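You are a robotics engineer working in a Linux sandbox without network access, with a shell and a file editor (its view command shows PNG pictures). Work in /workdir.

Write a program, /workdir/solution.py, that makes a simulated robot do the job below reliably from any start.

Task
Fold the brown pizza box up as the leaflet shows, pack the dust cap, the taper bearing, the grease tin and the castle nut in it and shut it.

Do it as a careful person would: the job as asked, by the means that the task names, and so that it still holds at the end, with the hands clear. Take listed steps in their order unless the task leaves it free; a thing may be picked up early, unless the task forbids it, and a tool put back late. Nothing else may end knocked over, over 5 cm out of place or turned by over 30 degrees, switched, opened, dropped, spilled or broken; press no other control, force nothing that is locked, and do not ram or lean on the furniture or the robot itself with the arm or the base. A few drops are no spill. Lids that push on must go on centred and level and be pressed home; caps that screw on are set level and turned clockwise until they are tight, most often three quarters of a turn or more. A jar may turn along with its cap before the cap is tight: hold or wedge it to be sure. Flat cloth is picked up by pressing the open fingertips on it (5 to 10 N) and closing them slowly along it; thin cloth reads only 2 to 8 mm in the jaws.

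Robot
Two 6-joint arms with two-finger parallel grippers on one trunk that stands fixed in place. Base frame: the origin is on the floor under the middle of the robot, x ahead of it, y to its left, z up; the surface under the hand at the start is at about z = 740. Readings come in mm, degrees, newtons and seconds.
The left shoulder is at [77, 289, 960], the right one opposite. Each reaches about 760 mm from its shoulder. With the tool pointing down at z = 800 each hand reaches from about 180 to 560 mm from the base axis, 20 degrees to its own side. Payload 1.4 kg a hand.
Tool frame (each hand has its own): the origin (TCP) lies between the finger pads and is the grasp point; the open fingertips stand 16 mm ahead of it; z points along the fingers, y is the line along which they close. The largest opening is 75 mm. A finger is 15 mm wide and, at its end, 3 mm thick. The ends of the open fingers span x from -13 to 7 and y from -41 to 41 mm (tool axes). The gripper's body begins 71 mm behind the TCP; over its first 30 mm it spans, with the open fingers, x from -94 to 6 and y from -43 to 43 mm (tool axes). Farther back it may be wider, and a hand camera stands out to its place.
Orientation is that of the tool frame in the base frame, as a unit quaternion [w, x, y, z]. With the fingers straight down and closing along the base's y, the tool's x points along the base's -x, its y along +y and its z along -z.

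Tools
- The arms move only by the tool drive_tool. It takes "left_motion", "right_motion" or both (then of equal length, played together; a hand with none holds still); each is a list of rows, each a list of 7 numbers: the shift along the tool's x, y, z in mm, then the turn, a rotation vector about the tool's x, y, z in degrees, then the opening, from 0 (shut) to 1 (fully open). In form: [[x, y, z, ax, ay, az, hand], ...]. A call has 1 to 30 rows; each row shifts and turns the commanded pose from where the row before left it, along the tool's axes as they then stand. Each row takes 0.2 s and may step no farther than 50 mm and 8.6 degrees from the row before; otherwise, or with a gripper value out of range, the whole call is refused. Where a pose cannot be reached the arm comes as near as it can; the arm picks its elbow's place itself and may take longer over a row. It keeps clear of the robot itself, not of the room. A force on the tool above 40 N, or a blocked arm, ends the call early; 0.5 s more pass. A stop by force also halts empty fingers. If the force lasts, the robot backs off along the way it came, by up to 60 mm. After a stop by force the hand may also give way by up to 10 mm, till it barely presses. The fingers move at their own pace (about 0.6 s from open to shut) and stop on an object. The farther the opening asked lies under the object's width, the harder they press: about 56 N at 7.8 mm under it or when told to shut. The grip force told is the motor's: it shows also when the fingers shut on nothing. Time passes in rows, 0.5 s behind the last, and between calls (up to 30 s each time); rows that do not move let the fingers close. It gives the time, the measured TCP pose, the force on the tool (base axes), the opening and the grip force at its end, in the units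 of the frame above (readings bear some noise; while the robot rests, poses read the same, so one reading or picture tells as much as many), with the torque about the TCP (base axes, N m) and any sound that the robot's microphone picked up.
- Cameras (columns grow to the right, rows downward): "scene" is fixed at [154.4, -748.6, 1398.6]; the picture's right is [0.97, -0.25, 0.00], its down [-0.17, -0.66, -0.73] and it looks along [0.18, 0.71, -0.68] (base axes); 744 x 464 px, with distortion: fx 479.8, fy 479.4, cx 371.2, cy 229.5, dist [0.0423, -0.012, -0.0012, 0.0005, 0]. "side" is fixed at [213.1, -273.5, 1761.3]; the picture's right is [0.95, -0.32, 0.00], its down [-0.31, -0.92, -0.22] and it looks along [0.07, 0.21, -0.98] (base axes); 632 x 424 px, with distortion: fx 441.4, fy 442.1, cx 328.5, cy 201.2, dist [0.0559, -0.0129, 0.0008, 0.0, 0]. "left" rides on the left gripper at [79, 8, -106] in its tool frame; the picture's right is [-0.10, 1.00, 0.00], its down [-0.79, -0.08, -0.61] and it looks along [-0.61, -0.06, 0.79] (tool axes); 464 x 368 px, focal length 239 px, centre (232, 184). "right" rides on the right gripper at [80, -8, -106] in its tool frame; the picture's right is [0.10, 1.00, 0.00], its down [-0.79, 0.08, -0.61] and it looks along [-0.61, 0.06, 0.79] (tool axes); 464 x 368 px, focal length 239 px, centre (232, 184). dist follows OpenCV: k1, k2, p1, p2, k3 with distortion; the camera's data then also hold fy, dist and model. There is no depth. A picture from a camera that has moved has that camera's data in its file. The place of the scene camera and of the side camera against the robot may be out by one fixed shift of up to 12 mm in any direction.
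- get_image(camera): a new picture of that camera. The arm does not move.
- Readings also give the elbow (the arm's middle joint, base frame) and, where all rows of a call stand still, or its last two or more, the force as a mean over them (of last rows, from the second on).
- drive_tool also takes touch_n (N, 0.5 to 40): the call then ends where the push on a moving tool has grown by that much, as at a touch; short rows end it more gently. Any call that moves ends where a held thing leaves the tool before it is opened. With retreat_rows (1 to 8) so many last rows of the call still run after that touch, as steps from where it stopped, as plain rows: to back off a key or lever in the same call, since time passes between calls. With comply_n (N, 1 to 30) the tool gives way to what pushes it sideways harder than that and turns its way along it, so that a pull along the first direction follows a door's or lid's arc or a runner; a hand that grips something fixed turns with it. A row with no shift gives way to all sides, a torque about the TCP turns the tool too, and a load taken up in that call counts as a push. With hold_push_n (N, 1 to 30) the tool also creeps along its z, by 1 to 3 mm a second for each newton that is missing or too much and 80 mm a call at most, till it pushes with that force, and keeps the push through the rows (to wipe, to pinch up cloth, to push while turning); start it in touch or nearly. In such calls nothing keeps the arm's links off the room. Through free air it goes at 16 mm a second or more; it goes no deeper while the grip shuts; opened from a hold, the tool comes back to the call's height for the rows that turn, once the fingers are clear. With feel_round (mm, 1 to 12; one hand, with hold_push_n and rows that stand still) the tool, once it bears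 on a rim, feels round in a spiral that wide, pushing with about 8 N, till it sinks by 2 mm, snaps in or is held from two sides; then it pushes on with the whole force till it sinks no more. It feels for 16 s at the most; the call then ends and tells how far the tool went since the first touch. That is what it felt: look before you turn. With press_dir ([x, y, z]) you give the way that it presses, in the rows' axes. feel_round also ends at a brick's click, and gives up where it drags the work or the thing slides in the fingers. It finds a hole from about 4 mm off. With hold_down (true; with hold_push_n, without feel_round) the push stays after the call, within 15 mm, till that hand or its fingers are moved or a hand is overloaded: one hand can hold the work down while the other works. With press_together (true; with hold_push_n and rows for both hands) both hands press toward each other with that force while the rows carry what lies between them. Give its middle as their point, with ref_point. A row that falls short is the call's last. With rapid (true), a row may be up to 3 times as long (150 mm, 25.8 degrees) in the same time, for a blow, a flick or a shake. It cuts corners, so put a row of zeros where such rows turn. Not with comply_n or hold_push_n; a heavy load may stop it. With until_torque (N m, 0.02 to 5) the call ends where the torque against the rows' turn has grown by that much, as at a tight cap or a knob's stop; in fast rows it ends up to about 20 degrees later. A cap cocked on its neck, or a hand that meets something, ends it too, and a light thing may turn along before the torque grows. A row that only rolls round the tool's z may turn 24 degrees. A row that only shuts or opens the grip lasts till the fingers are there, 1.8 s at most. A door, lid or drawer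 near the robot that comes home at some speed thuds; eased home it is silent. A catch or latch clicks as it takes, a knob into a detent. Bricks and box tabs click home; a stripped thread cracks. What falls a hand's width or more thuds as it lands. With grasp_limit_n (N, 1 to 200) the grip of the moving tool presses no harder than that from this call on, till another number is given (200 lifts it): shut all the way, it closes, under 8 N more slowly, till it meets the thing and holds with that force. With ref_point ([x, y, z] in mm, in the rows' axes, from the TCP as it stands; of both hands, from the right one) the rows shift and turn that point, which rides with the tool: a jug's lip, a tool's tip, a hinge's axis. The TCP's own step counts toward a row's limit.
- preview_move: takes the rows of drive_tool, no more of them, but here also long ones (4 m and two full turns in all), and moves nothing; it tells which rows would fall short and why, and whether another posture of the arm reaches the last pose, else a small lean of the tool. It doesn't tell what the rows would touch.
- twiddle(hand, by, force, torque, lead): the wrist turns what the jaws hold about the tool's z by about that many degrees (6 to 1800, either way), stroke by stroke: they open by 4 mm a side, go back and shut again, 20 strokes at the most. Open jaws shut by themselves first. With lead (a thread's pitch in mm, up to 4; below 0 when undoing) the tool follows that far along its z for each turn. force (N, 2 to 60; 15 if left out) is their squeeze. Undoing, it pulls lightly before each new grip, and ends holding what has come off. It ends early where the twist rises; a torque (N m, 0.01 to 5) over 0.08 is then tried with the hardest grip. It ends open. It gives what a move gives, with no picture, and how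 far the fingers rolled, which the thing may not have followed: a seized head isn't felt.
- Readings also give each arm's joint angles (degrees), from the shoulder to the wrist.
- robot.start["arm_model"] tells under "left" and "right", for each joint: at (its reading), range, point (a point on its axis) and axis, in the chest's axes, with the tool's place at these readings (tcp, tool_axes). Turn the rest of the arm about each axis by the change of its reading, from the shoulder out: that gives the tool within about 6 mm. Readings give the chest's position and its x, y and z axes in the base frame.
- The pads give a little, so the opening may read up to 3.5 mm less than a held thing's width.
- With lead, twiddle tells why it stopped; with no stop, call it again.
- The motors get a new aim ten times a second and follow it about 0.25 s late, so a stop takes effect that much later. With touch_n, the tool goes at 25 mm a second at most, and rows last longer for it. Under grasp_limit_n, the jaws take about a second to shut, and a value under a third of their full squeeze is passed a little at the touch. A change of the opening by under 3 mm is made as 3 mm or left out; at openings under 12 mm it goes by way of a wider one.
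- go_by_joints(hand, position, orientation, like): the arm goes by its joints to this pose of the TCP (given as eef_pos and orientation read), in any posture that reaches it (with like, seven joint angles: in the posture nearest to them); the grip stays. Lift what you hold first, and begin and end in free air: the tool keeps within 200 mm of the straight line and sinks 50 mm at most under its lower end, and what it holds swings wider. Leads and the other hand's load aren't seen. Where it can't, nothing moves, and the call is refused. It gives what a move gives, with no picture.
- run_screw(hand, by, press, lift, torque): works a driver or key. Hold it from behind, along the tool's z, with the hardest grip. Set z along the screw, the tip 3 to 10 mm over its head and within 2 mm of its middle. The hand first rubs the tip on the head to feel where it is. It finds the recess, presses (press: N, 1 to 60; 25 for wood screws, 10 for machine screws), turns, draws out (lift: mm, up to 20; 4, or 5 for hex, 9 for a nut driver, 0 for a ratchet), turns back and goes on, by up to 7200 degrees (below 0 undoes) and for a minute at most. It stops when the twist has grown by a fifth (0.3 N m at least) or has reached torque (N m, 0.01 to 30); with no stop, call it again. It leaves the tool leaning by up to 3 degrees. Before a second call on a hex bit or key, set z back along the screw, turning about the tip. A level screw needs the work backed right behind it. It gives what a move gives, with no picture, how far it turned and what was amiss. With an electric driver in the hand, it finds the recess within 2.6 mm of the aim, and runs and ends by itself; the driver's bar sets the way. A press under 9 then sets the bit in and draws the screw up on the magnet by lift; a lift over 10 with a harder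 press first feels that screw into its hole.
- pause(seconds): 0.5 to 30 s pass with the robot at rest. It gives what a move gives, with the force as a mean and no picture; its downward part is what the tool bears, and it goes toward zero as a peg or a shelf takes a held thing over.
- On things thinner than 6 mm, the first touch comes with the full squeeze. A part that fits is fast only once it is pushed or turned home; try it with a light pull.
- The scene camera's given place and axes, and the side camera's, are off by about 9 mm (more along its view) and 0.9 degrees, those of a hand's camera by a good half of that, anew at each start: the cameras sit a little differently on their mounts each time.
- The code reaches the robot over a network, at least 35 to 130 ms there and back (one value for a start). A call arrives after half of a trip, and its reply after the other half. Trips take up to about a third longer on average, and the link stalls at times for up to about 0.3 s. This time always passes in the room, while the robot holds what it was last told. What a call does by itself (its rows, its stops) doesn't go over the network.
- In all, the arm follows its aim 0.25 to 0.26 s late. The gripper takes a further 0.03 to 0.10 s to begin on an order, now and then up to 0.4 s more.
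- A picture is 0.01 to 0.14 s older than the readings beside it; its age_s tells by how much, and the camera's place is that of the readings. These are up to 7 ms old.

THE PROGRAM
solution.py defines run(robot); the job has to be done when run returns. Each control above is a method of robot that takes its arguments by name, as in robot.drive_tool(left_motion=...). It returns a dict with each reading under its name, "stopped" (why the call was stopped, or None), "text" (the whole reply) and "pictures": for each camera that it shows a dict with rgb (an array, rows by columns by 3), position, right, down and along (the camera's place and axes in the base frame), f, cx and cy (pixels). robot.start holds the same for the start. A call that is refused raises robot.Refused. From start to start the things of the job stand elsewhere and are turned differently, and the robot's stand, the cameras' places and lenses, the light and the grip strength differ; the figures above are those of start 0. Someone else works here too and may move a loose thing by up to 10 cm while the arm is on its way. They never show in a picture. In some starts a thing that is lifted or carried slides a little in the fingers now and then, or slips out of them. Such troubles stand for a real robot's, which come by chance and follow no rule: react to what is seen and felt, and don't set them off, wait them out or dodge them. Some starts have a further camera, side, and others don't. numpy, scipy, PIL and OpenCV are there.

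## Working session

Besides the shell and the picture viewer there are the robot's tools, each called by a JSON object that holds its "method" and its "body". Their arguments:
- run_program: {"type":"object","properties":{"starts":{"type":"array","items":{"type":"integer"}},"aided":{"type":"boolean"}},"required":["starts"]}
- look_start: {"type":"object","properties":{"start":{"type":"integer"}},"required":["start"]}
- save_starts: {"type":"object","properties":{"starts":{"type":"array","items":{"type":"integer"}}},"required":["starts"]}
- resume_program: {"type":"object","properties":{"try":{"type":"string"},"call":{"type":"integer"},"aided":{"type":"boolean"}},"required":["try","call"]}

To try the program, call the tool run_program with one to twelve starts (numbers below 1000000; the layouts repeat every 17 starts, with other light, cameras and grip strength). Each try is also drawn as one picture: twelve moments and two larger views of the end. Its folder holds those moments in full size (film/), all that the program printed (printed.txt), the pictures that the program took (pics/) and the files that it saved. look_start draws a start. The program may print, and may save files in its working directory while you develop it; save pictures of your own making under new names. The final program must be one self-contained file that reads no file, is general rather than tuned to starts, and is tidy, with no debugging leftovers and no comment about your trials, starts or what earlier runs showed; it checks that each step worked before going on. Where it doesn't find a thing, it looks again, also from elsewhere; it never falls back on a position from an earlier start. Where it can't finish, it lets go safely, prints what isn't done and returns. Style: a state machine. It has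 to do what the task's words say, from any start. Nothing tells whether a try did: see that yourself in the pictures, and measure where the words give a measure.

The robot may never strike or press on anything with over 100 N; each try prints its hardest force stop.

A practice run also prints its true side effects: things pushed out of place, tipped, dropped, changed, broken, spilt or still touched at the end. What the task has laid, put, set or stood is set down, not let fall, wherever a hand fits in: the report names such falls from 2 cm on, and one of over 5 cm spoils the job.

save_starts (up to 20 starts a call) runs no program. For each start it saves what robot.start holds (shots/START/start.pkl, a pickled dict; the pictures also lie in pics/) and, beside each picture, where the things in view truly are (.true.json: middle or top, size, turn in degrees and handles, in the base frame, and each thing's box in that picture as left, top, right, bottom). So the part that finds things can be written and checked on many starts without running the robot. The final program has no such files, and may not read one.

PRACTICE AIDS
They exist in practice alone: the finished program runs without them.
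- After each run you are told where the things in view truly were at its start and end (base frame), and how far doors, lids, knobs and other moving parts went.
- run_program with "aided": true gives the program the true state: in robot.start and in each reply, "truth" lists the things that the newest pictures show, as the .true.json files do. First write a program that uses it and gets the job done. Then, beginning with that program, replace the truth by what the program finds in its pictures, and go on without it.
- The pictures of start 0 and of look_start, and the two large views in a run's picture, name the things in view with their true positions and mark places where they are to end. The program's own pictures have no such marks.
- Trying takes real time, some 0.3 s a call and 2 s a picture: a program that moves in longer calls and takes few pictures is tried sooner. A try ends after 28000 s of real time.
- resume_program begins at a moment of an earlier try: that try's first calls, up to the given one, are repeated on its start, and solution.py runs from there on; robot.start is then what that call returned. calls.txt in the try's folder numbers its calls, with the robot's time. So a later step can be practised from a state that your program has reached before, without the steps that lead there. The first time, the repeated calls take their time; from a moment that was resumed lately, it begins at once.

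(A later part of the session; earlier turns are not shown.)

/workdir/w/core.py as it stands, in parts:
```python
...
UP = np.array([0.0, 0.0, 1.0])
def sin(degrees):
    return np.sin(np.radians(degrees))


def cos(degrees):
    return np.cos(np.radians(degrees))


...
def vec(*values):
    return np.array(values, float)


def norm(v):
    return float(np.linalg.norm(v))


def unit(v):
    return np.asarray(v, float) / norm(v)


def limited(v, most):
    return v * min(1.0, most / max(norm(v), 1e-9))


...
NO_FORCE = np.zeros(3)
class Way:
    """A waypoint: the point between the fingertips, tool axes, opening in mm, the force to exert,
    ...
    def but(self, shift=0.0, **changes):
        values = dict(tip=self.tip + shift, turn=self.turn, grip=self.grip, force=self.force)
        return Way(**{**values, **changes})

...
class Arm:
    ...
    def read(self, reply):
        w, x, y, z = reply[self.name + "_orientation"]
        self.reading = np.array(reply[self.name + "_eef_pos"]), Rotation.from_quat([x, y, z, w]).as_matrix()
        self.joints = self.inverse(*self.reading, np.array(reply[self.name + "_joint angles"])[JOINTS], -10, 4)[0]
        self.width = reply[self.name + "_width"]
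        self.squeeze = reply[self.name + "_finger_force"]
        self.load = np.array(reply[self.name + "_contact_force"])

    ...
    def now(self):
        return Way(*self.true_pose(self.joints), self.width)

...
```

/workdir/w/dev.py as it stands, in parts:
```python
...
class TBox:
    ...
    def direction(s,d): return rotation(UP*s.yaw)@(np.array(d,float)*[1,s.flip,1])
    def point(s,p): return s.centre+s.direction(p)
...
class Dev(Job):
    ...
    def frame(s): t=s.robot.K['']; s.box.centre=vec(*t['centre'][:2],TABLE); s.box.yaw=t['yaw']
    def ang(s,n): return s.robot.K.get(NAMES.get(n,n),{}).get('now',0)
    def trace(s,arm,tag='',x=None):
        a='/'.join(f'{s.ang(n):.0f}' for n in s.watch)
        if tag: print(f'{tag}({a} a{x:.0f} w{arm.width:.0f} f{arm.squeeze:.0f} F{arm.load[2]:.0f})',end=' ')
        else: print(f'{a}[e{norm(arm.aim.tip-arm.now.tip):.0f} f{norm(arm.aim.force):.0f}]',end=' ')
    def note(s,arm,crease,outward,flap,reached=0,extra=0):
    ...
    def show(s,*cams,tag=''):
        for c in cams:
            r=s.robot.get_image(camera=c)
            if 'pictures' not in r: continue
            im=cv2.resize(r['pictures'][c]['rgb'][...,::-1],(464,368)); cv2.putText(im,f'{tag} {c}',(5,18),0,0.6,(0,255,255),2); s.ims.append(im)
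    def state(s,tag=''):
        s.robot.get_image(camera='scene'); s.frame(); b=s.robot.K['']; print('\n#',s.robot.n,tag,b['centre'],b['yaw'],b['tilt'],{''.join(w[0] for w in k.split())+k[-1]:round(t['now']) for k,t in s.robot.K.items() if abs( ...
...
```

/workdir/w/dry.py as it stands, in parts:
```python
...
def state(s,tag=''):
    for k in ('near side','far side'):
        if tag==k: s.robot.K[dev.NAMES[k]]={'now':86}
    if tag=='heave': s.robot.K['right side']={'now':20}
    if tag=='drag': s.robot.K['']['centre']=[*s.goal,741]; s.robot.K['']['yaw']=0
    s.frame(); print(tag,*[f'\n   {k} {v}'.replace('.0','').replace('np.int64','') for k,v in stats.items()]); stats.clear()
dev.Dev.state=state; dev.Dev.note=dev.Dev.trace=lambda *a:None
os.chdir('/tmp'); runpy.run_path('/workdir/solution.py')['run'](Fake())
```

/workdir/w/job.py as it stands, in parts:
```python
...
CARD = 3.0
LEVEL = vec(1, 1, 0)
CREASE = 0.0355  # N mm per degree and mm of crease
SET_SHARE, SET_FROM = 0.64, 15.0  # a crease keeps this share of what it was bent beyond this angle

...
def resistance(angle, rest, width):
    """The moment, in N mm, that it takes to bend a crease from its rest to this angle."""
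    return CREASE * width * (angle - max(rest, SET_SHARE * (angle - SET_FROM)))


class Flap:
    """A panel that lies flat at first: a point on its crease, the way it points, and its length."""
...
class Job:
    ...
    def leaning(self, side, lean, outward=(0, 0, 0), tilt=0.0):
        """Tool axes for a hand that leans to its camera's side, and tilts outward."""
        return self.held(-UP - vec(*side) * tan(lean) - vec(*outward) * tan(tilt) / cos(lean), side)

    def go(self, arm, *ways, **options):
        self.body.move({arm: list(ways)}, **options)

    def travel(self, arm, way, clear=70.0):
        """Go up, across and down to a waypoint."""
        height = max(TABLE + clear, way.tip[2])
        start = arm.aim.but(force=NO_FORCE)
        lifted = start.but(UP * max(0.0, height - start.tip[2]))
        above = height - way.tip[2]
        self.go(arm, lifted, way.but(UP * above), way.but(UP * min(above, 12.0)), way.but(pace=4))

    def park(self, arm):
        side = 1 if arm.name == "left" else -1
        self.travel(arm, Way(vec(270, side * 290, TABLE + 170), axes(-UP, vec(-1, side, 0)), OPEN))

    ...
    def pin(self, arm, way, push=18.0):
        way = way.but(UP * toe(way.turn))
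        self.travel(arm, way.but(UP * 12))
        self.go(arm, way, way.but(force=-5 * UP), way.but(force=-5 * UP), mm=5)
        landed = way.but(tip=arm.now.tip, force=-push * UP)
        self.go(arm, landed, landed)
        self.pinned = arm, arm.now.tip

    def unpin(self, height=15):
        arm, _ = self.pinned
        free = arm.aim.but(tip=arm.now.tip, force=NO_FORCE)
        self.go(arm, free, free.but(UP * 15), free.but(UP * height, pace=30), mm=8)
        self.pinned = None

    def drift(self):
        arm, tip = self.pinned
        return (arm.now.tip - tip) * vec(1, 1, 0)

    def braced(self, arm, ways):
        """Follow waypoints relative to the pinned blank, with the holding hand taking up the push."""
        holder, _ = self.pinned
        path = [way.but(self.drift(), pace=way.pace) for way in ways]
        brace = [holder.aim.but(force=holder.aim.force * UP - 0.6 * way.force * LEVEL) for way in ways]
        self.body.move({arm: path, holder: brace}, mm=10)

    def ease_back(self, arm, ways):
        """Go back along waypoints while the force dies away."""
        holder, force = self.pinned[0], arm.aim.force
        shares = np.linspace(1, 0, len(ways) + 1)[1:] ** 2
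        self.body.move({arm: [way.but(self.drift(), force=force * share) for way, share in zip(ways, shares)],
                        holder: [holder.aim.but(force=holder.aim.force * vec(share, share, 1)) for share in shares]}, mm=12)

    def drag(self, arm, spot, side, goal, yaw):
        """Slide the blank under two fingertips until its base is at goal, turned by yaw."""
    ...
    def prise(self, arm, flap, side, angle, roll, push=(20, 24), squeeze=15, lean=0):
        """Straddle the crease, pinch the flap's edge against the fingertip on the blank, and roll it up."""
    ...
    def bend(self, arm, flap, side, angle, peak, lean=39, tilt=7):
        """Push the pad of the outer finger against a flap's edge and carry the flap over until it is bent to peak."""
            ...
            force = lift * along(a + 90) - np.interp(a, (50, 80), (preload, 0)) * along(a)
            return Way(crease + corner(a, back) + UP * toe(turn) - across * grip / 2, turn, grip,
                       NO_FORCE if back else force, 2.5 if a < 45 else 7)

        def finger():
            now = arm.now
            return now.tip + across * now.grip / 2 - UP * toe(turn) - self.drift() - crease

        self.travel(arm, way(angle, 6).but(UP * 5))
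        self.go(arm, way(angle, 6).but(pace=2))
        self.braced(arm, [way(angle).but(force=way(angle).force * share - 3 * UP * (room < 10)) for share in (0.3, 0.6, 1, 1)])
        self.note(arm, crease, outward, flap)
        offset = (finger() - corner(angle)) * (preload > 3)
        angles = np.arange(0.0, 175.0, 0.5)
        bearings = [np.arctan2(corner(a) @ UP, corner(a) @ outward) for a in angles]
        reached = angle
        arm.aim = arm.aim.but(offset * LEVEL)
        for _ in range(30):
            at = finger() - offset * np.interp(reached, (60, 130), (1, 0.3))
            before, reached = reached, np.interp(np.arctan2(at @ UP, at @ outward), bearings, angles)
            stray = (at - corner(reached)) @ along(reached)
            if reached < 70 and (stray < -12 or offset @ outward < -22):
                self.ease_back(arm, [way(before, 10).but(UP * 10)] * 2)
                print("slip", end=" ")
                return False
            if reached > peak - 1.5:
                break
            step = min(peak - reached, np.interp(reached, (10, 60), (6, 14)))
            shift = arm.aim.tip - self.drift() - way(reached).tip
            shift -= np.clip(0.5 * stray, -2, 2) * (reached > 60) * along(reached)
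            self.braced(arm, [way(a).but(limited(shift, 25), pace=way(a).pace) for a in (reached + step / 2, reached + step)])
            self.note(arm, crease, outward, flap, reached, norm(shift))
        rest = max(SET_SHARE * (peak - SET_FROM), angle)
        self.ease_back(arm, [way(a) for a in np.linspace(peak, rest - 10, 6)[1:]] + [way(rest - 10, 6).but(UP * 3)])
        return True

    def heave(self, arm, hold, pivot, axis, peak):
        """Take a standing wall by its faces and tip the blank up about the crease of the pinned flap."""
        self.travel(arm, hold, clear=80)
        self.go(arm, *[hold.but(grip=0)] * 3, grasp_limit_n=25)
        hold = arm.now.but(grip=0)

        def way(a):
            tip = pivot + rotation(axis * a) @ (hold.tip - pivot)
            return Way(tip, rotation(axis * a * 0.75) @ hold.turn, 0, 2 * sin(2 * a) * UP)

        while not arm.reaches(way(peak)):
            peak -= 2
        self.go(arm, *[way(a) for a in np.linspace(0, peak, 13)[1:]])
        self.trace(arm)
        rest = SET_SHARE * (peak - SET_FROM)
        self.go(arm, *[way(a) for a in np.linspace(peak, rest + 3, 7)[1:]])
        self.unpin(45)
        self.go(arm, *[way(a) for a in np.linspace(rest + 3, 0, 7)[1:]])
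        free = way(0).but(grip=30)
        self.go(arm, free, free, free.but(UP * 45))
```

```bash
cd /workdir
python3 - <<'E'
s=open('/workdir/w/job.py').read()
a=s.index("        def finger():"); b=s.index("    def heave(")
s=s[:a]+'''        self.travel(arm, way(angle, 6).but(UP * 5))
        self.go(arm, way(angle, 6).but(pace=2))
        self.braced(arm, [way(angle).but(force=way(angle).force * share - 3 * UP * (room < 10)) for share in (0.3, 0.6, 1, 1)])
        self.trace(arm)
        offset = (arm.now.tip - self.drift() - way(angle).tip) * (preload > 3)
        reached = angle if offset @ outward < -22 else self.follow(arm, way, angle, peak, offset)
        rest = max(SET_SHARE * (reached - SET_FROM), angle)
        if reached < 60:
            self.ease_back(arm, [way(reached, 10).but(UP * 10)] * 2)
        else:
            self.ease_back(arm, [way(a) for a in np.linspace(reached, rest - 10, 6)[1:]] + [way(rest - 10, 6).but(UP * 3)])
        return reached > peak - 6

    def follow(self, arm, way, start, peak, offset=NO_FORCE, grips_until=60, pace=1.0):
        """Drive the fingertips along way(angle) until they are measured at peak; gives the angle reached."""
        angles = np.arange(start - 10, peak + 20, 1.0)
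        track = np.array([way(a).tip for a in angles])
        arm.aim, reached = arm.aim.but(offset * LEVEL), start
        for _ in range(22):
            at = arm.now.tip - self.drift() - offset * np.interp(reached, (60, 130), (1, 0.3))
            nearest = np.linalg.norm(track - at, axis=1).argmin()
            stray = at - track[nearest]
            if norm(stray) > 16:
                break
            reached = angles[nearest]
            if reached > peak - 2.5:
                break
            step = min(peak - reached, pace * np.interp(reached, (10, 60), (7, 15)))
            shift = arm.aim.tip - self.drift() - track[nearest] - limited(0.5 * stray, 3) * (reached > grips_until)
            self.braced(arm, [way(a).but(limited(shift, 25), pace=way(a).pace) for a in (reached + step / 2, reached + step)])
            self.trace(arm, x=reached)
        return reached

    def turn_ear(self, arm, s, end, wall, angle, peak, lean=33):
        """Swing the ear at one end of a standing side inward with the shut fingertips."""
        turn = self.leaning((0, end, 0), lean)
        height, reach = 40.0, 36.0

        def way(a, back=0.0):
            push = resistance(a, angle, 46) / reach
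            upright = wall + push * cos(a) * height / (CREASE * 172)
            up, inward = vec(s * cos(upright), 0, sin(upright)), vec(-s * sin(upright), 0, cos(upright))
            along, ahead = vec(0, end, 0) * cos(a) + inward * sin(a), inward * cos(a) - vec(0, end, 0) * sin(a)
            top = self.box.point(vec(85.5 * s, 86 * end, 1.5) + 47.5 * up + reach * along)
            ahead = self.box.direction(ahead)
            section = FINGER_SECTION @ turn.T
            section += np.outer((14 - section[:, 2]) / turn[2, 2], turn[:, 2])
            tip = top - 14 * UP - unit(ahead * LEVEL) * ((section @ unit(ahead * LEVEL)).max() + CARD / 2 + back)
            return Way(tip, turn, 0, NO_FORCE if back else 1.2 * push * ahead * LEVEL, 8)

        self.travel(arm, way(angle, 9))
        self.braced(arm, [way(angle)])
        reached = self.follow(arm, way, angle, peak, grips_until=-90, pace=2)
        rest = max(SET_SHARE * (reached - SET_FROM), angle)
        self.ease_back(arm, [way(a) for a in np.linspace(reached, rest - 5, 5)[1:]] + [way(rest - 5, 5), way(rest - 5, 5).but(UP * 30)])

'''+s[b:]
s=s.replace("LEVEL = vec(1, 1, 0)\n","LEVEL = vec(1, 1, 0)\nFINGER_SECTION = np.array([(x, y, 0.0) for x in (6, -17) for y in (-4.5, 4.5)])  # shut, some way above the tips\n")
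open('/workdir/w/job.py','w').write(s)
s=open('/workdir/w/dev.py').read()
s=s.replace("else: print(f'{a}[e{norm(arm.aim.tip-arm.now.tip):.0f} f{norm(arm.aim.force):.0f}]',end=' ')","else: print(f'({x or 0:.0f}){a}',end=' ')")
open('/workdir/w/dev.py','w').write(s)
s=open('/workdir/w/dry.py').read()
s=s.replace("dev.Dev.trace=lambda *a:None","dev.Dev.trace=lambda *a,**k:None")
open('/workdir/w/dry.py','w').write(s)
E
cat > w/exp.py <<'E'
from dev import *
F=(0,-1,0); B=(0,1,0)
def stand(j,name,s):
    L,R=j.L,j.R; f=Flap(name,(84*s,-20),(s,0),51,172); j.watch=[name]
    j.travel(R,Way(j.at(100*s,-40,85),j.leaning(F,39),75))
    j.pin(L,Way(j.at(-10*s,45,3),j.leaning(B,39),70),24)
    for k in range(3):
        j.frame(); j.pinned=(L,L.now.tip); a=j.ang(name)
        ok=j.bend(R,f,F,a,142); j.go(R,R.aim.but(UP*50+vec(0,-50,0))); j.show('right','side',tag=name); j.state(name)
        if j.ang(name)>75: break
    j.unpin(70)
def sides(j):
    L,R=j.L,j.R; j.park(L); j.goal=(372,-60)
    j.drag(R,(0,-10),F,j.goal,0); j.state('drag'); name='near side'; j.watch=[name]
    for k in range(3):
        if j.ang(name)>4: break
        j.prise(R,Flap(name,(-84,-55),(-1,0),51,172),F,j.ang(name),21); j.state('prise')
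    stand(j,'near side',-1); j.watch=['near side','far side']
    j.pin(L,Way(j.at(104,30,3),j.leaning(B,39),0),22)
    a=j.ang('near side')
    j.heave(R,Way(j.at(-85.5-24*cos(a),-50,26),j.leaning(F,43,(-1,0,0),90-a),30),j.at(85.5,0,1.5),j.box.direction((0,1,0)),46); j.show('right'); j.state('heave')
    stand(j,'far side',1)
def ears(j):
    for end,arm,other in ((-1,j.R,j.L),(1,j.L,j.R)):
        j.travel(arm,Way(j.at(-60,110*end,85),j.leaning((0,end,0),33),0))
        j.pin(other,Way(j.at(0,-45*end,3),j.leaning((0,-end,0),39),70),18)
        for s,n in ((-1,'near'),(1,'far')):
            name=f"{n} {'front' if end<0 else 'back'} ear"; j.watch=[name,n+' side']; j.frame(); j.pinned=(other,other.now.tip)
            j.turn_ear(arm,s,end,j.ang(n+' side'),j.ang(name),140); j.show(arm.name,tag=name); j.state(name)
        j.unpin(70)
E
cat > solution.py <<'E'
import sys; sys.path.insert(0,'/workdir/w')
from exp import *
@wrap_run
def run(j):
    sides(j); ears(j); j.park(j.L); j.park(j.R)
E
sed -i "s/    if tag=='heave'/    if tag=='prise': s.robot.K['left side']={'now':8}\n    if tag=='heave'/" w/dry.py; python3 w/dry.py | cut -c1-220 | tail -22
```

```text
   left {'margin': [22, (4), [270, 290, 910]], 'elbow': 103, 'plat': [86, [270, 290, 910]], 'table': [31, [382, -15, 746]], 'hands': [26, [382, -15, 746]]}
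heave 
   left {'margin': [48, (4), [476, -30, 810]], 'elbow': 70, 'plat': [160, [382, -15, 789]], 'table': [31, [476, -30, 746]], 'hands': [71, [476, -30, 791]]} 
   right {'margin': [4, (4), [355, -110, 883]], 'elbow': 79, 'plat': [54, [285, -110, 766]], 'table': [40, [285, -110, 766]], 'hands': [67, [355, -110, 883]]}
far side 
   right {'margin': [22, (4), [446, -130, 839]], 'elbow': 64, 'plat': [61, [285, -110, 825]], 'table': [40, [472, -80, 755]], 'hands': [26, [433, -80, 789]]} 
   left {'margin': [48, (4), [476, -30, 810]], 'elbow': 70, 'plat': [140, [362, -15, 746]], 'table': [31, [362, -15, 746]], 'hands': [23, [476, -30, 810]]}
near front ear 
   left {'margin': [55, (5), [372, -15, 746]], 'elbow': 106, 'plat': [140, [362, -15, 789]], 'table': [31, [372, -15, 746]], 'hands': [57, [372, -15, 746]]} 
   right {'margin': [22, (4), [446, -130, 839]], 'elbow': 75, 'plat': [46, [268, -182, 787]], 'table': [74, [306, -179, 774]], 'hands': [57, [303, -127, 780]]}
far front ear 
   right {'margin': [31, (4), [476, -182, 810]], 'elbow': 81, 'plat': [96, [316, -173, 810]], 'table': [74, [438, -179, 774]], 'hands': [57, [441, -127, 780]]} 
   left {'margin': [58, (5), [372, -15, 746]], 'elbow': 109, 'plat': [150, [372, -15, 746]], 'table': [31, [372, -15, 746]], 'hands': [57, [372, -15, 746]]}
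near back ear 
   left {'margin': [37, (3), [268, 62, 775]], 'elbow': 105, 'plat': [46, [268, 62, 787]], 'table': [31, [372, -15, 746]], 'hands': [57, [303, 7, 780]]} 
   right {'margin': [39, (4), [428, -173, 810]], 'elbow': 97, 'plat': [150, [372, -105, 746]], 'table': [31, [372, -105, 746]], 'hands': [57, [372, -105, 746]]}
far back ear 
   left {'margin': [43, (4), [476, 62, 810]], 'elbow': 78, 'plat': [96, [316, 53, 810]], 'table': [74, [438, 59, 774]], 'hands': [57, [441, 7, 780]]} 
   right {'margin': [53, (6), [372, -105, 746]], 'elbow': 117, 'plat': [150, [372, -105, 746]], 'table': [31, [372, -105, 746]], 'hands': [57, [372, -105, 746]]}
end 
   right {'margin': [19, (4), [270, -290, 910]], 'elbow': 102, 'plat': [86, [270, -290, 910]], 'table': [31, [372, -105, 746]], 'hands': [99, [372, -105, 816]]} 
   left {'margin': [22, (4), [270, 290, 910]], 'elbow': 81, 'plat': [86, [270, 290, 910]], 'table': [131, [428, 53, 832]], 'hands': [99, [428, 53, 832]]}
```

{"method": "run_program", "body": {"starts": [7], "aided": true}}

```text
start 7: the program ran to its end; ended at 244 s after 180 calls; force stops 0; side effects: none; picture: runs/042_start7/film.png
truly, at the start (base frame, mm): brown pizza box middle [433.0, -53.0, 741.0], turned 0.0 degrees; dust cap middle [291.0, -372.0, 749.0], turned -15.0 degrees; brown pizza box inside top [433.0, -51.0, 743.0], turned 0.0 degrees; taper bearing middle [398.0, -391.0, 749.0], turned -2.0 degrees; grease tin middle [548.0, 400.0, 749.0], turned -127.0 degrees; castle nut middle [306.0, 323.0, 749.0], turned 110.0 degrees; brown pizza box left front ear middle [323.0, -167.0, 741.0], turned to -0.0 degrees (shut 90.0, open 0.0); brown pizza box wall top middle [433.0, -196.0, 741.0], turned to -0.0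 degrees (shut 90.0, open 0.0); brown pizza box front wall middle [433.0, -168.0, 741.0], turned to -0.0 degrees (shut 90.0, open 0.0); brown pizza box inner wall middle [432.0, -225.0, 741.0], turned to -0.0 degrees (shut 90.0, open 0.0); brown pizza box left side middle [323.0, -52.0, 741.0], turned to 0.0 degrees (shut 90.0, open 0.0); brown pizza box left back ear middle [324.0, 62.0, 741.0], turned to 0.0 degrees (shut 90.0, open 0.0); brown pizza box right front ear middle [542.0, -168.0, 741.0], turned to -0.0 degrees (shut 90.0, open 0.0); brown pizza box left lid wing middle [335.0, 175.0, 741.0], turned to 0.0 degrees (shut 90.0, open 0.0); brown pizza box back wall middle [434.0, 62.0, 741.0], turned to -0.0 degrees (shut 90.0, open 0.0); brown pizza box right side middle [543.0, -53.0, 741.0], turned to 0.0 degrees (shut 90.0, open 0.0)
truly, at the end (base frame, mm): brown pizza box middle [383.0, -62.0, 742.0], turned -1.0 degrees; dust cap middle [291.0, -372.0, 749.0], turned -15.0 degrees; brown pizza box inside top [383.0, -60.0, 743.0], turned -1.0 degrees; taper bearing middle [398.0, -391.0, 749.0], turned -2.0 degrees; grease tin middle [548.0, 400.0, 749.0], turned -127.0 degrees; castle nut middle [306.0, 323.0, 749.0], turned 110.0 degrees; brown pizza box left front ear middle [287.0, -175.0, 765.0], turned to 5.1 degrees (shut 90.0, open 0.0); brown pizza box lid flap middle [390.0, 267.0, 742.0], turned to 0.0 degrees (shut 90.0, open 0.0); brown pizza box inner wall middle [380.0, -234.0, 742.0], turned to 0.0 degrees (shut 90.0, open 0.0); brown pizza box left lid wing middle [288.0, 168.0, 742.0], turned to 0.0 degrees (shut 90.0, open 0.0); brown pizza box wall top middle [380.0, -205.0, 742.0], turned to 0.4 degrees (shut 90.0, open 0.0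); brown pizza box front wall middle [381.0, -177.0, 742.0], turned to 0.0 degrees (shut 90.0, open 0.0); brown pizza box lid middle [387.0, 162.0, 742.0], turned to -0.1 degrees (shut 90.0, open 0.0); brown pizza box right front ear middle [445.0, -160.0, 773.0], turned to 67.9 degrees (shut 90.0, open 0.0); brown pizza box left side middle [287.0, -60.0, 764.0], turned to 62.7 degrees (shut 90.0, open 0.0); brown pizza box left back ear middle [313.0, 35.0, 776.0], turned to 69.6 degrees (shut 90.0, open 0.0)
truly, parts that move: brown pizza box left front ear turns from 90 (shut) to 0 (open) degrees: -0 at the start, -2.8 to 17.6 on the way, 5.1 at the end; brown pizza box wall top turns from 90 (shut) to 0 (open) degrees: -0 at the start, -0 to 0.5 on the way, 0.4 at the end; brown pizza box front wall turns from 90 (shut) to 0 (open) degrees: -0 at the start, -0.7 to 1.6 on the way, 0 at the end; brown pizza box inner wall turns from 90 (shut) to 0 (open) degrees: -0 at the start, -0 to -0 on the way, 0 at the end; brown pizza box left side turns from 90 (shut) to 0 (open) degrees: 0 at the start, 0 to 136.2 on the way, 62.7 at the end; brown pizza box left back ear turns from 90 (shut) to 0 (open) degrees: 0 at the start, -2.8 to 134.4 on the way, 69.6 at the end; brown pizza box right front ear turns from 90 (shut) to 0 (open) degrees: -0 at the start, -2.9 to 136.1 on the way, 67.9 at the end; brown pizza box left lid wing turns from 90 (shut) to 0 (open) degrees: 0 at the start, 0 to 0 on the way, 0 at the end

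# 12 drag [377.0, -59.0, 742.0] -4.0 0 {}
closed(0 a14 w68 f12 F18) r(9 a13 w51 f0 F17) 
# 18 prise [376.0, -59.0, 742.0] -4.0 0 {'lse': 9}
(0)9 (9)14 (15)22 (23)29 (31)40 (43)50 (53)68 (73)92 (102)119 (126)135 
# 39 near side [382.0, -61.0, 741.0] -2.0 0 {'lse': 70}
(0)70 (68)88 (100)120 (125)136 
# 50 near side [382.0, -62.0, 741.0] -2.0 0 {'lse': 73}
(0)73 (72)90 (98)120 (124)136 
# 61 near side [382.0, -62.0, 741.0] -2.0 0 {'lse': 75}
(0)61/44 
# 74 heave [383.0, -62.0, 742.0] -2.0 0 {'lse': 70, 'rse': 19}
(0)18 (19)26 (26)38 (39)47 (48)61 (63)82 (91)109 (115)135 (137)136 
# 94 far side [383.0, -62.0, 741.0] -2.0 0 {'lse': 70, 'rse': 72}
(0)72 (71)90 (103)123 (131)135 
# 105 far side [383.0, -62.0, 741.0] -2.0 0 {'lse': 70, 'rse': 74}
(0)75 (74)93 (103)126 (131)136 
# 116 far side [383.0, -62.0, 741.0] -2.0 0 {'lse': 70, 'rse': 76}
(-1)6/73 (14)8/81 (30)14/88 (46)18/96 (67)18/98 (104)4/98 (135)4/98 
# 133 near front ear [384.0, -63.0, 741.0] -2.0 0 {'lfer': 5, 'lse': 75, 'rse': 76}
(-1)7/80 (15)11/87 (30)28/89 (53)54/88 (80)96/74 (114)136/62 
# 144 far front ear [384.0, -63.0, 741.0] -2.0 0 {'lfer': 5, 'lse': 75, 'rfer': 68, 'rse': 62}
(-0)6/77 (12)10/85 (29)17/89 (43)42/90 (67)89/76 (103)131/63 (137)134/62 
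# 161 near back ear [384.0, -63.0, 741.0] -2.0 0 {'lfer': 5, 'lse': 63, 'lber': 70, 'rfer': 68, 'rse': 62}
(-1)2/69 (15)6/75 (28)10/85 (50)9/92 (83)2/91 (117)1/83 
# 172 far back ear [383.0, -62.0, 741.0] -1.0 0 {'lfer': 5, 'lse': 63, 'lber': 70, 'rfer': 68, 'rse': 76}

# 180 end [383.0, -62.0, 742.0] -1.0 0 {'lfer': 5, 'lse': 63, 'lber': 70, 'rfer': 68, 'rse': 76}
```

```bash
cd /workdir; ls; ls w; wc -l w/*.py
```

```text
pics
runs
shots
solution.py
start0
w
__pycache__
cal1.pkl
cal1.py
cal2.pkl
cal2.py
cal3.pkl
cal3.py
cal4.py
cal5.py
cal7.pkl
core.py
dev.py
dry.py
ex.py
exp.py
fg.py
job.py
k.pkl
kfit.py
kfit2.py
kin.py
leaf.png
lib0.py
lib1.py
m_scene0.png
m_scene1.png
m_side0.png
m_side1.png
o.png
ortho.py
reach.py
tips.py
top.py
   51 w/cal1.py
   35 w/cal2.py
   10 w/cal3.py
   29 w/cal4.py
   14 w/cal5.py
  245 w/core.py
   61 w/dev.py
   52 w/dry.py
   46 w/ex.py
   30 w/exp.py
   18 w/fg.py
  245 w/job.py
   11 w/kfit.py
   22 w/kfit2.py
   37 w/kin.py
   36 w/lib0.py
   89 w/lib1.py
   23 w/ortho.py
   21 w/reach.py
   26 w/tips.py
   13 w/top.py
 1114 total
```

```bash
cd /workdir; cat w/core.py
```

```text
import numpy as np
import cv2
from scipy.spatial.transform import Rotation

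# ---------------------------------------------------------------- geometry

UP = np.array([0.0, 0.0, 1.0])


def sin(degrees):
    return np.sin(np.radians(degrees))


def cos(degrees):
    return np.cos(np.radians(degrees))


def tan(degrees):
    return np.tan(np.radians(degrees))


def vec(*values):
    return np.array(values, float)


def norm(v):
    return float(np.linalg.norm(v))


def unit(v):
    return np.asarray(v, float) / norm(v)


def limited(v, most):
    return v * min(1.0, most / max(norm(v), 1e-9))


def rotation(rotvec):
    """Matrix of a rotation vector given in degrees."""
    return cv2.Rodrigues(np.radians(np.asarray(rotvec, float)))[0]


def rotvec(matrix):
    return np.degrees(Rotation.from_matrix(matrix).as_rotvec())


def axes(z, x):
    """Tool axes with the fingers along z and the camera side towards x."""
    z = unit(z)
    y = unit(np.cross(z, x))
    return np.column_stack([np.cross(y, z), y, z])


def wrap(degrees):
    return (degrees + 180.0) % 360.0 - 180.0


class Trouble(Exception):
    """A step has not gone as planned."""


# -------------------------------------------------------------------- arms

JOINTS = [0, 1, 3, 4, 5, 6]
JOINT_STIFFNESS = vec(250, 380, 240, 22, 14.5, 11)  # N m per radian
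TIP = vec(0, 0, 16)
OPEN = 75.0
NO_FORCE = np.zeros(3)


class Way:
    """A waypoint: the point between the fingertips, tool axes, opening in mm, the force to exert,
    and the pace in mm per row at which it is approached."""

    def __init__(self, tip, turn, grip, force=NO_FORCE, pace=None):
        self.tip, self.turn, self.pace = np.array(tip, float), turn, pace
        self.grip, self.force = float(grip), np.array(force, float)

    def but(self, shift=0.0, **changes):
        values = dict(tip=self.tip + shift, turn=self.turn, grip=self.grip, force=self.force)
        return Way(**{**values, **changes})

    def towards(self, other, share):
        turn = self.turn @ rotation(rotvec(self.turn.T @ other.turn) * share)
        mix = lambda a, b: a + (b - a) * share
        return Way(mix(self.tip, other.tip), turn, mix(self.grip, other.grip), mix(self.force, other.force))


class Arm:
    """One arm: its kinematics, the errors of its readings, and its springy joints."""

    def __init__(self, start, name):
        model, chest = start["arm_model"][name], np.array(start["chest position"])
        self.name = name
        self.zero = np.array(model["at"])[JOINTS]
        self.limits = np.array(model["range"])[JOINTS]
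        self.points = np.array(model["point"])[JOINTS] + chest
        self.hinges = np.array([unit(axis) for axis in np.array(model["axis"])[JOINTS]])
        self.tcp = np.array(model["tcp"]) + chest
        left, _, right = np.linalg.svd(np.array(model["tool_axes"]).T)
        self.tool = left @ right
        self.errors = np.zeros(12)  # joint offsets, shift and turn of the shoulder
        self.read(start)
        self.settle(min(self.width, OPEN))

    def forward(self, joints):
        """TCP, tool axes, and a point and the direction of each joint's axis."""
        turn, shift, points, hinges = np.eye(3), np.zeros(3), [], []
        for point, hinge, angle in zip(self.points, self.hinges, joints - self.zero):
            points.append(turn @ point + shift)
            hinges.append(turn @ hinge)
            step = rotation(hinge * angle)
            shift = turn @ (point - step @ point) + shift
            turn = turn @ step
        return turn @ self.tcp + shift, turn @ self.tool, np.array(points), np.array(hinges)

    def inverse(self, tcp, turn, joints, margin=0.0, rounds=60):
        for _ in range(rounds):
            at, held, points, hinges = self.forward(joints)
            miss = np.r_[tcp - at, 200 * np.radians(rotvec(turn @ held.T))]
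            if norm(miss) < 0.03:
                break
            jacobian = np.vstack([np.cross(hinges, at - points).T, 200 * hinges.T])
            step = np.degrees(jacobian.T @ np.linalg.solve(jacobian @ jacobian.T + 25 * np.eye(6), miss))
            joints = joints + step * min(1.0, 15 / np.abs(step).max())
            joints = np.clip(joints, self.limits[:, 0] + margin, self.limits[:, 1] - margin)
        return joints, norm(miss)

    def true_pose(self, joints, errors=None):
        """Where the fingertips truly are at these joint readings."""
        errors = self.errors if errors is None else errors
        tcp, turn = self.forward(joints + errors[:6])[:2]
        base, shoulder = rotation(errors[9:12]), self.points[0]
        return base @ (tcp + turn @ TIP - shoulder) + shoulder + errors[6:9], base @ turn

    def joints_for(self, way, near):
        """The joint readings at which the fingertips are truly at a waypoint, and by how much they miss."""
        base, shoulder = rotation(self.errors[9:12]), self.points[0]
        turn = base.T @ way.turn
        tcp = base.T @ (way.tip - self.errors[6:9] - shoulder) + shoulder - turn @ TIP
        joints, miss = self.inverse(tcp, turn, near + self.errors[:6], margin=-10)
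        return joints - self.errors[:6], miss

    def tip_jacobian(self, joints):
        tcp, turn, points, hinges = self.forward(joints)
        return np.cross(hinges, tcp + turn @ TIP - points).T / 1000

    def stiffness(self):
        """Stiffness at the fingertips, in N per mm."""
        jacobian = self.tip_jacobian(self.aim_joints)
        return np.linalg.inv(jacobian @ np.diag(1 / JOINT_STIFFNESS) @ jacobian.T) / 1000

    def read(self, reply):
        w, x, y, z = reply[self.name + "_orientation"]
        self.reading = np.array(reply[self.name + "_eef_pos"]), Rotation.from_quat([x, y, z, w]).as_matrix()
        self.joints = self.inverse(*self.reading, np.array(reply[self.name + "_joint angles"])[JOINTS], -10, 4)[0]
        self.width = reply[self.name + "_width"]
        self.squeeze = reply[self.name + "_finger_force"]
        self.load = np.array(reply[self.name + "_contact_force"])

    def settle(self, grip):
        """Take the measured pose as the commanded one."""
        self.command, self.aim_joints = self.reading, self.joints
        self.aim = Way(*self.true_pose(self.joints), grip)

    @property
    def now(self):
        return Way(*self.true_pose(self.joints), self.width)

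    def reaches(self, way, margin=3.0):
        joints, miss = self.joints_for(way, self.aim_joints)
        return miss < 1 and (joints > self.limits[:, 0] + margin).all() and (joints < self.limits[:, 1] - margin).all()

    def solve(self, way, near):
        """Joint readings at a waypoint, and the joint command that exerts its force there."""
        joints, miss = self.joints_for(way, near)
        loaded = joints + np.degrees(self.tip_jacobian(joints).T @ way.force / JOINT_STIFFNESS)
        if miss > 1 or (loaded < self.limits[:, 0] + 1).any() or (loaded > self.limits[:, 1] - 1).any():
            raise Trouble(f"the {self.name} hand cannot reach {way.tip.round()} {loaded.round()}")
        return joints, loaded


class Body:
    """Moves both arms along waypoints."""

    def __init__(self, robot):
        self.robot = robot
        self.arms = [Arm(robot.start, name) for name in ("left", "right")]
        self.reply = robot.start
        self.clicks = 0

    def take(self, reply):
        self.reply = reply
        for arm in self.arms:
            arm.read(reply)
        return reply

    def plan(self, paths, mm, degrees):
        """Rows for each arm, with the aim that stands after each row."""
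        state = {arm: (arm.aim, arm.aim_joints, arm.command) for arm in paths}
        rows = []
        for index in range(max(map(len, paths.values()))):
            legs = {arm: (state[arm][0], path[min(index, len(path) - 1)]) for arm, path in paths.items()}
            count = max(max(norm(b.tip - a.tip) / (b.pace or mm), norm(rotvec(a.turn.T @ b.turn)) / degrees,
                            norm(b.force - a.force) / 5) for a, b in legs.values())
            count = max(1, int(np.ceil(count - 0.01)))
            for step in range(1, count + 1):
                goals = {}
                for arm, (a, b) in legs.items():
                    way = a.towards(b, step / count)
                    joints, loaded = arm.solve(way, state[arm][1])
                    goals[arm] = way, joints, arm.forward(loaded)[:2]
                moves = {arm: (goals[arm][2][0] - state[arm][2][0], rotvec(state[arm][2][1].T @ goals[arm][2][1]))
                         for arm in paths}
                parts = 1 + int(max(max(norm(shift) / 48, norm(turn) / 8.4) for shift, turn in moves.values()))
                for part in range(parts):
                    row = {}
                    for arm, (shift, turn) in moves.items():
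                        held = state[arm][2][1] @ rotation(turn * part / parts)
                        grip = np.clip(goals[arm][0].grip / OPEN, 0, 1)
                        row[arm] = [float(x) for x in (*held.T @ shift / parts, *turn / parts, grip)]
                    rows.append(row)
                state = goals
        return rows, state

    def move(self, paths, mm=30, degrees=7, **options):
        """Play the paths (arm: waypoints) together. A stop raises Trouble."""
        rows, state = self.plan(paths, mm, degrees)
        for first in range(0, len(rows), 30):
            motions = {arm.name + "_motion": [row[arm] for row in rows[first:first + 30]] for arm in paths}
            reply = self.take(self.robot.drive_tool(**motions, **options))
            self.clicks += "click" in reply["text"]
            if reply["stopped"] or "out of reach" in reply["text"]:
                for arm in paths:
                    arm.settle(min(arm.width, OPEN))
                raise Trouble(reply["stopped"] or [l for l in reply["text"].split("\n") if "reach" in l][0])
        for arm in paths:
            arm.aim, arm.aim_joints, arm.command = state[arm]

    def correction(self, arm, gain=0.7, level=False):
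        """The added force that would bring the fingertips to their aim; if level, without any push down."""
        miss, stiffness = arm.aim.tip - arm.now.tip, arm.stiffness()
        if level:
            return limited(gain * np.r_[np.linalg.solve(np.linalg.inv(stiffness)[:2, :2], miss[:2]), 0], 5)
        return limited(gain * stiffness @ miss, 4)
```

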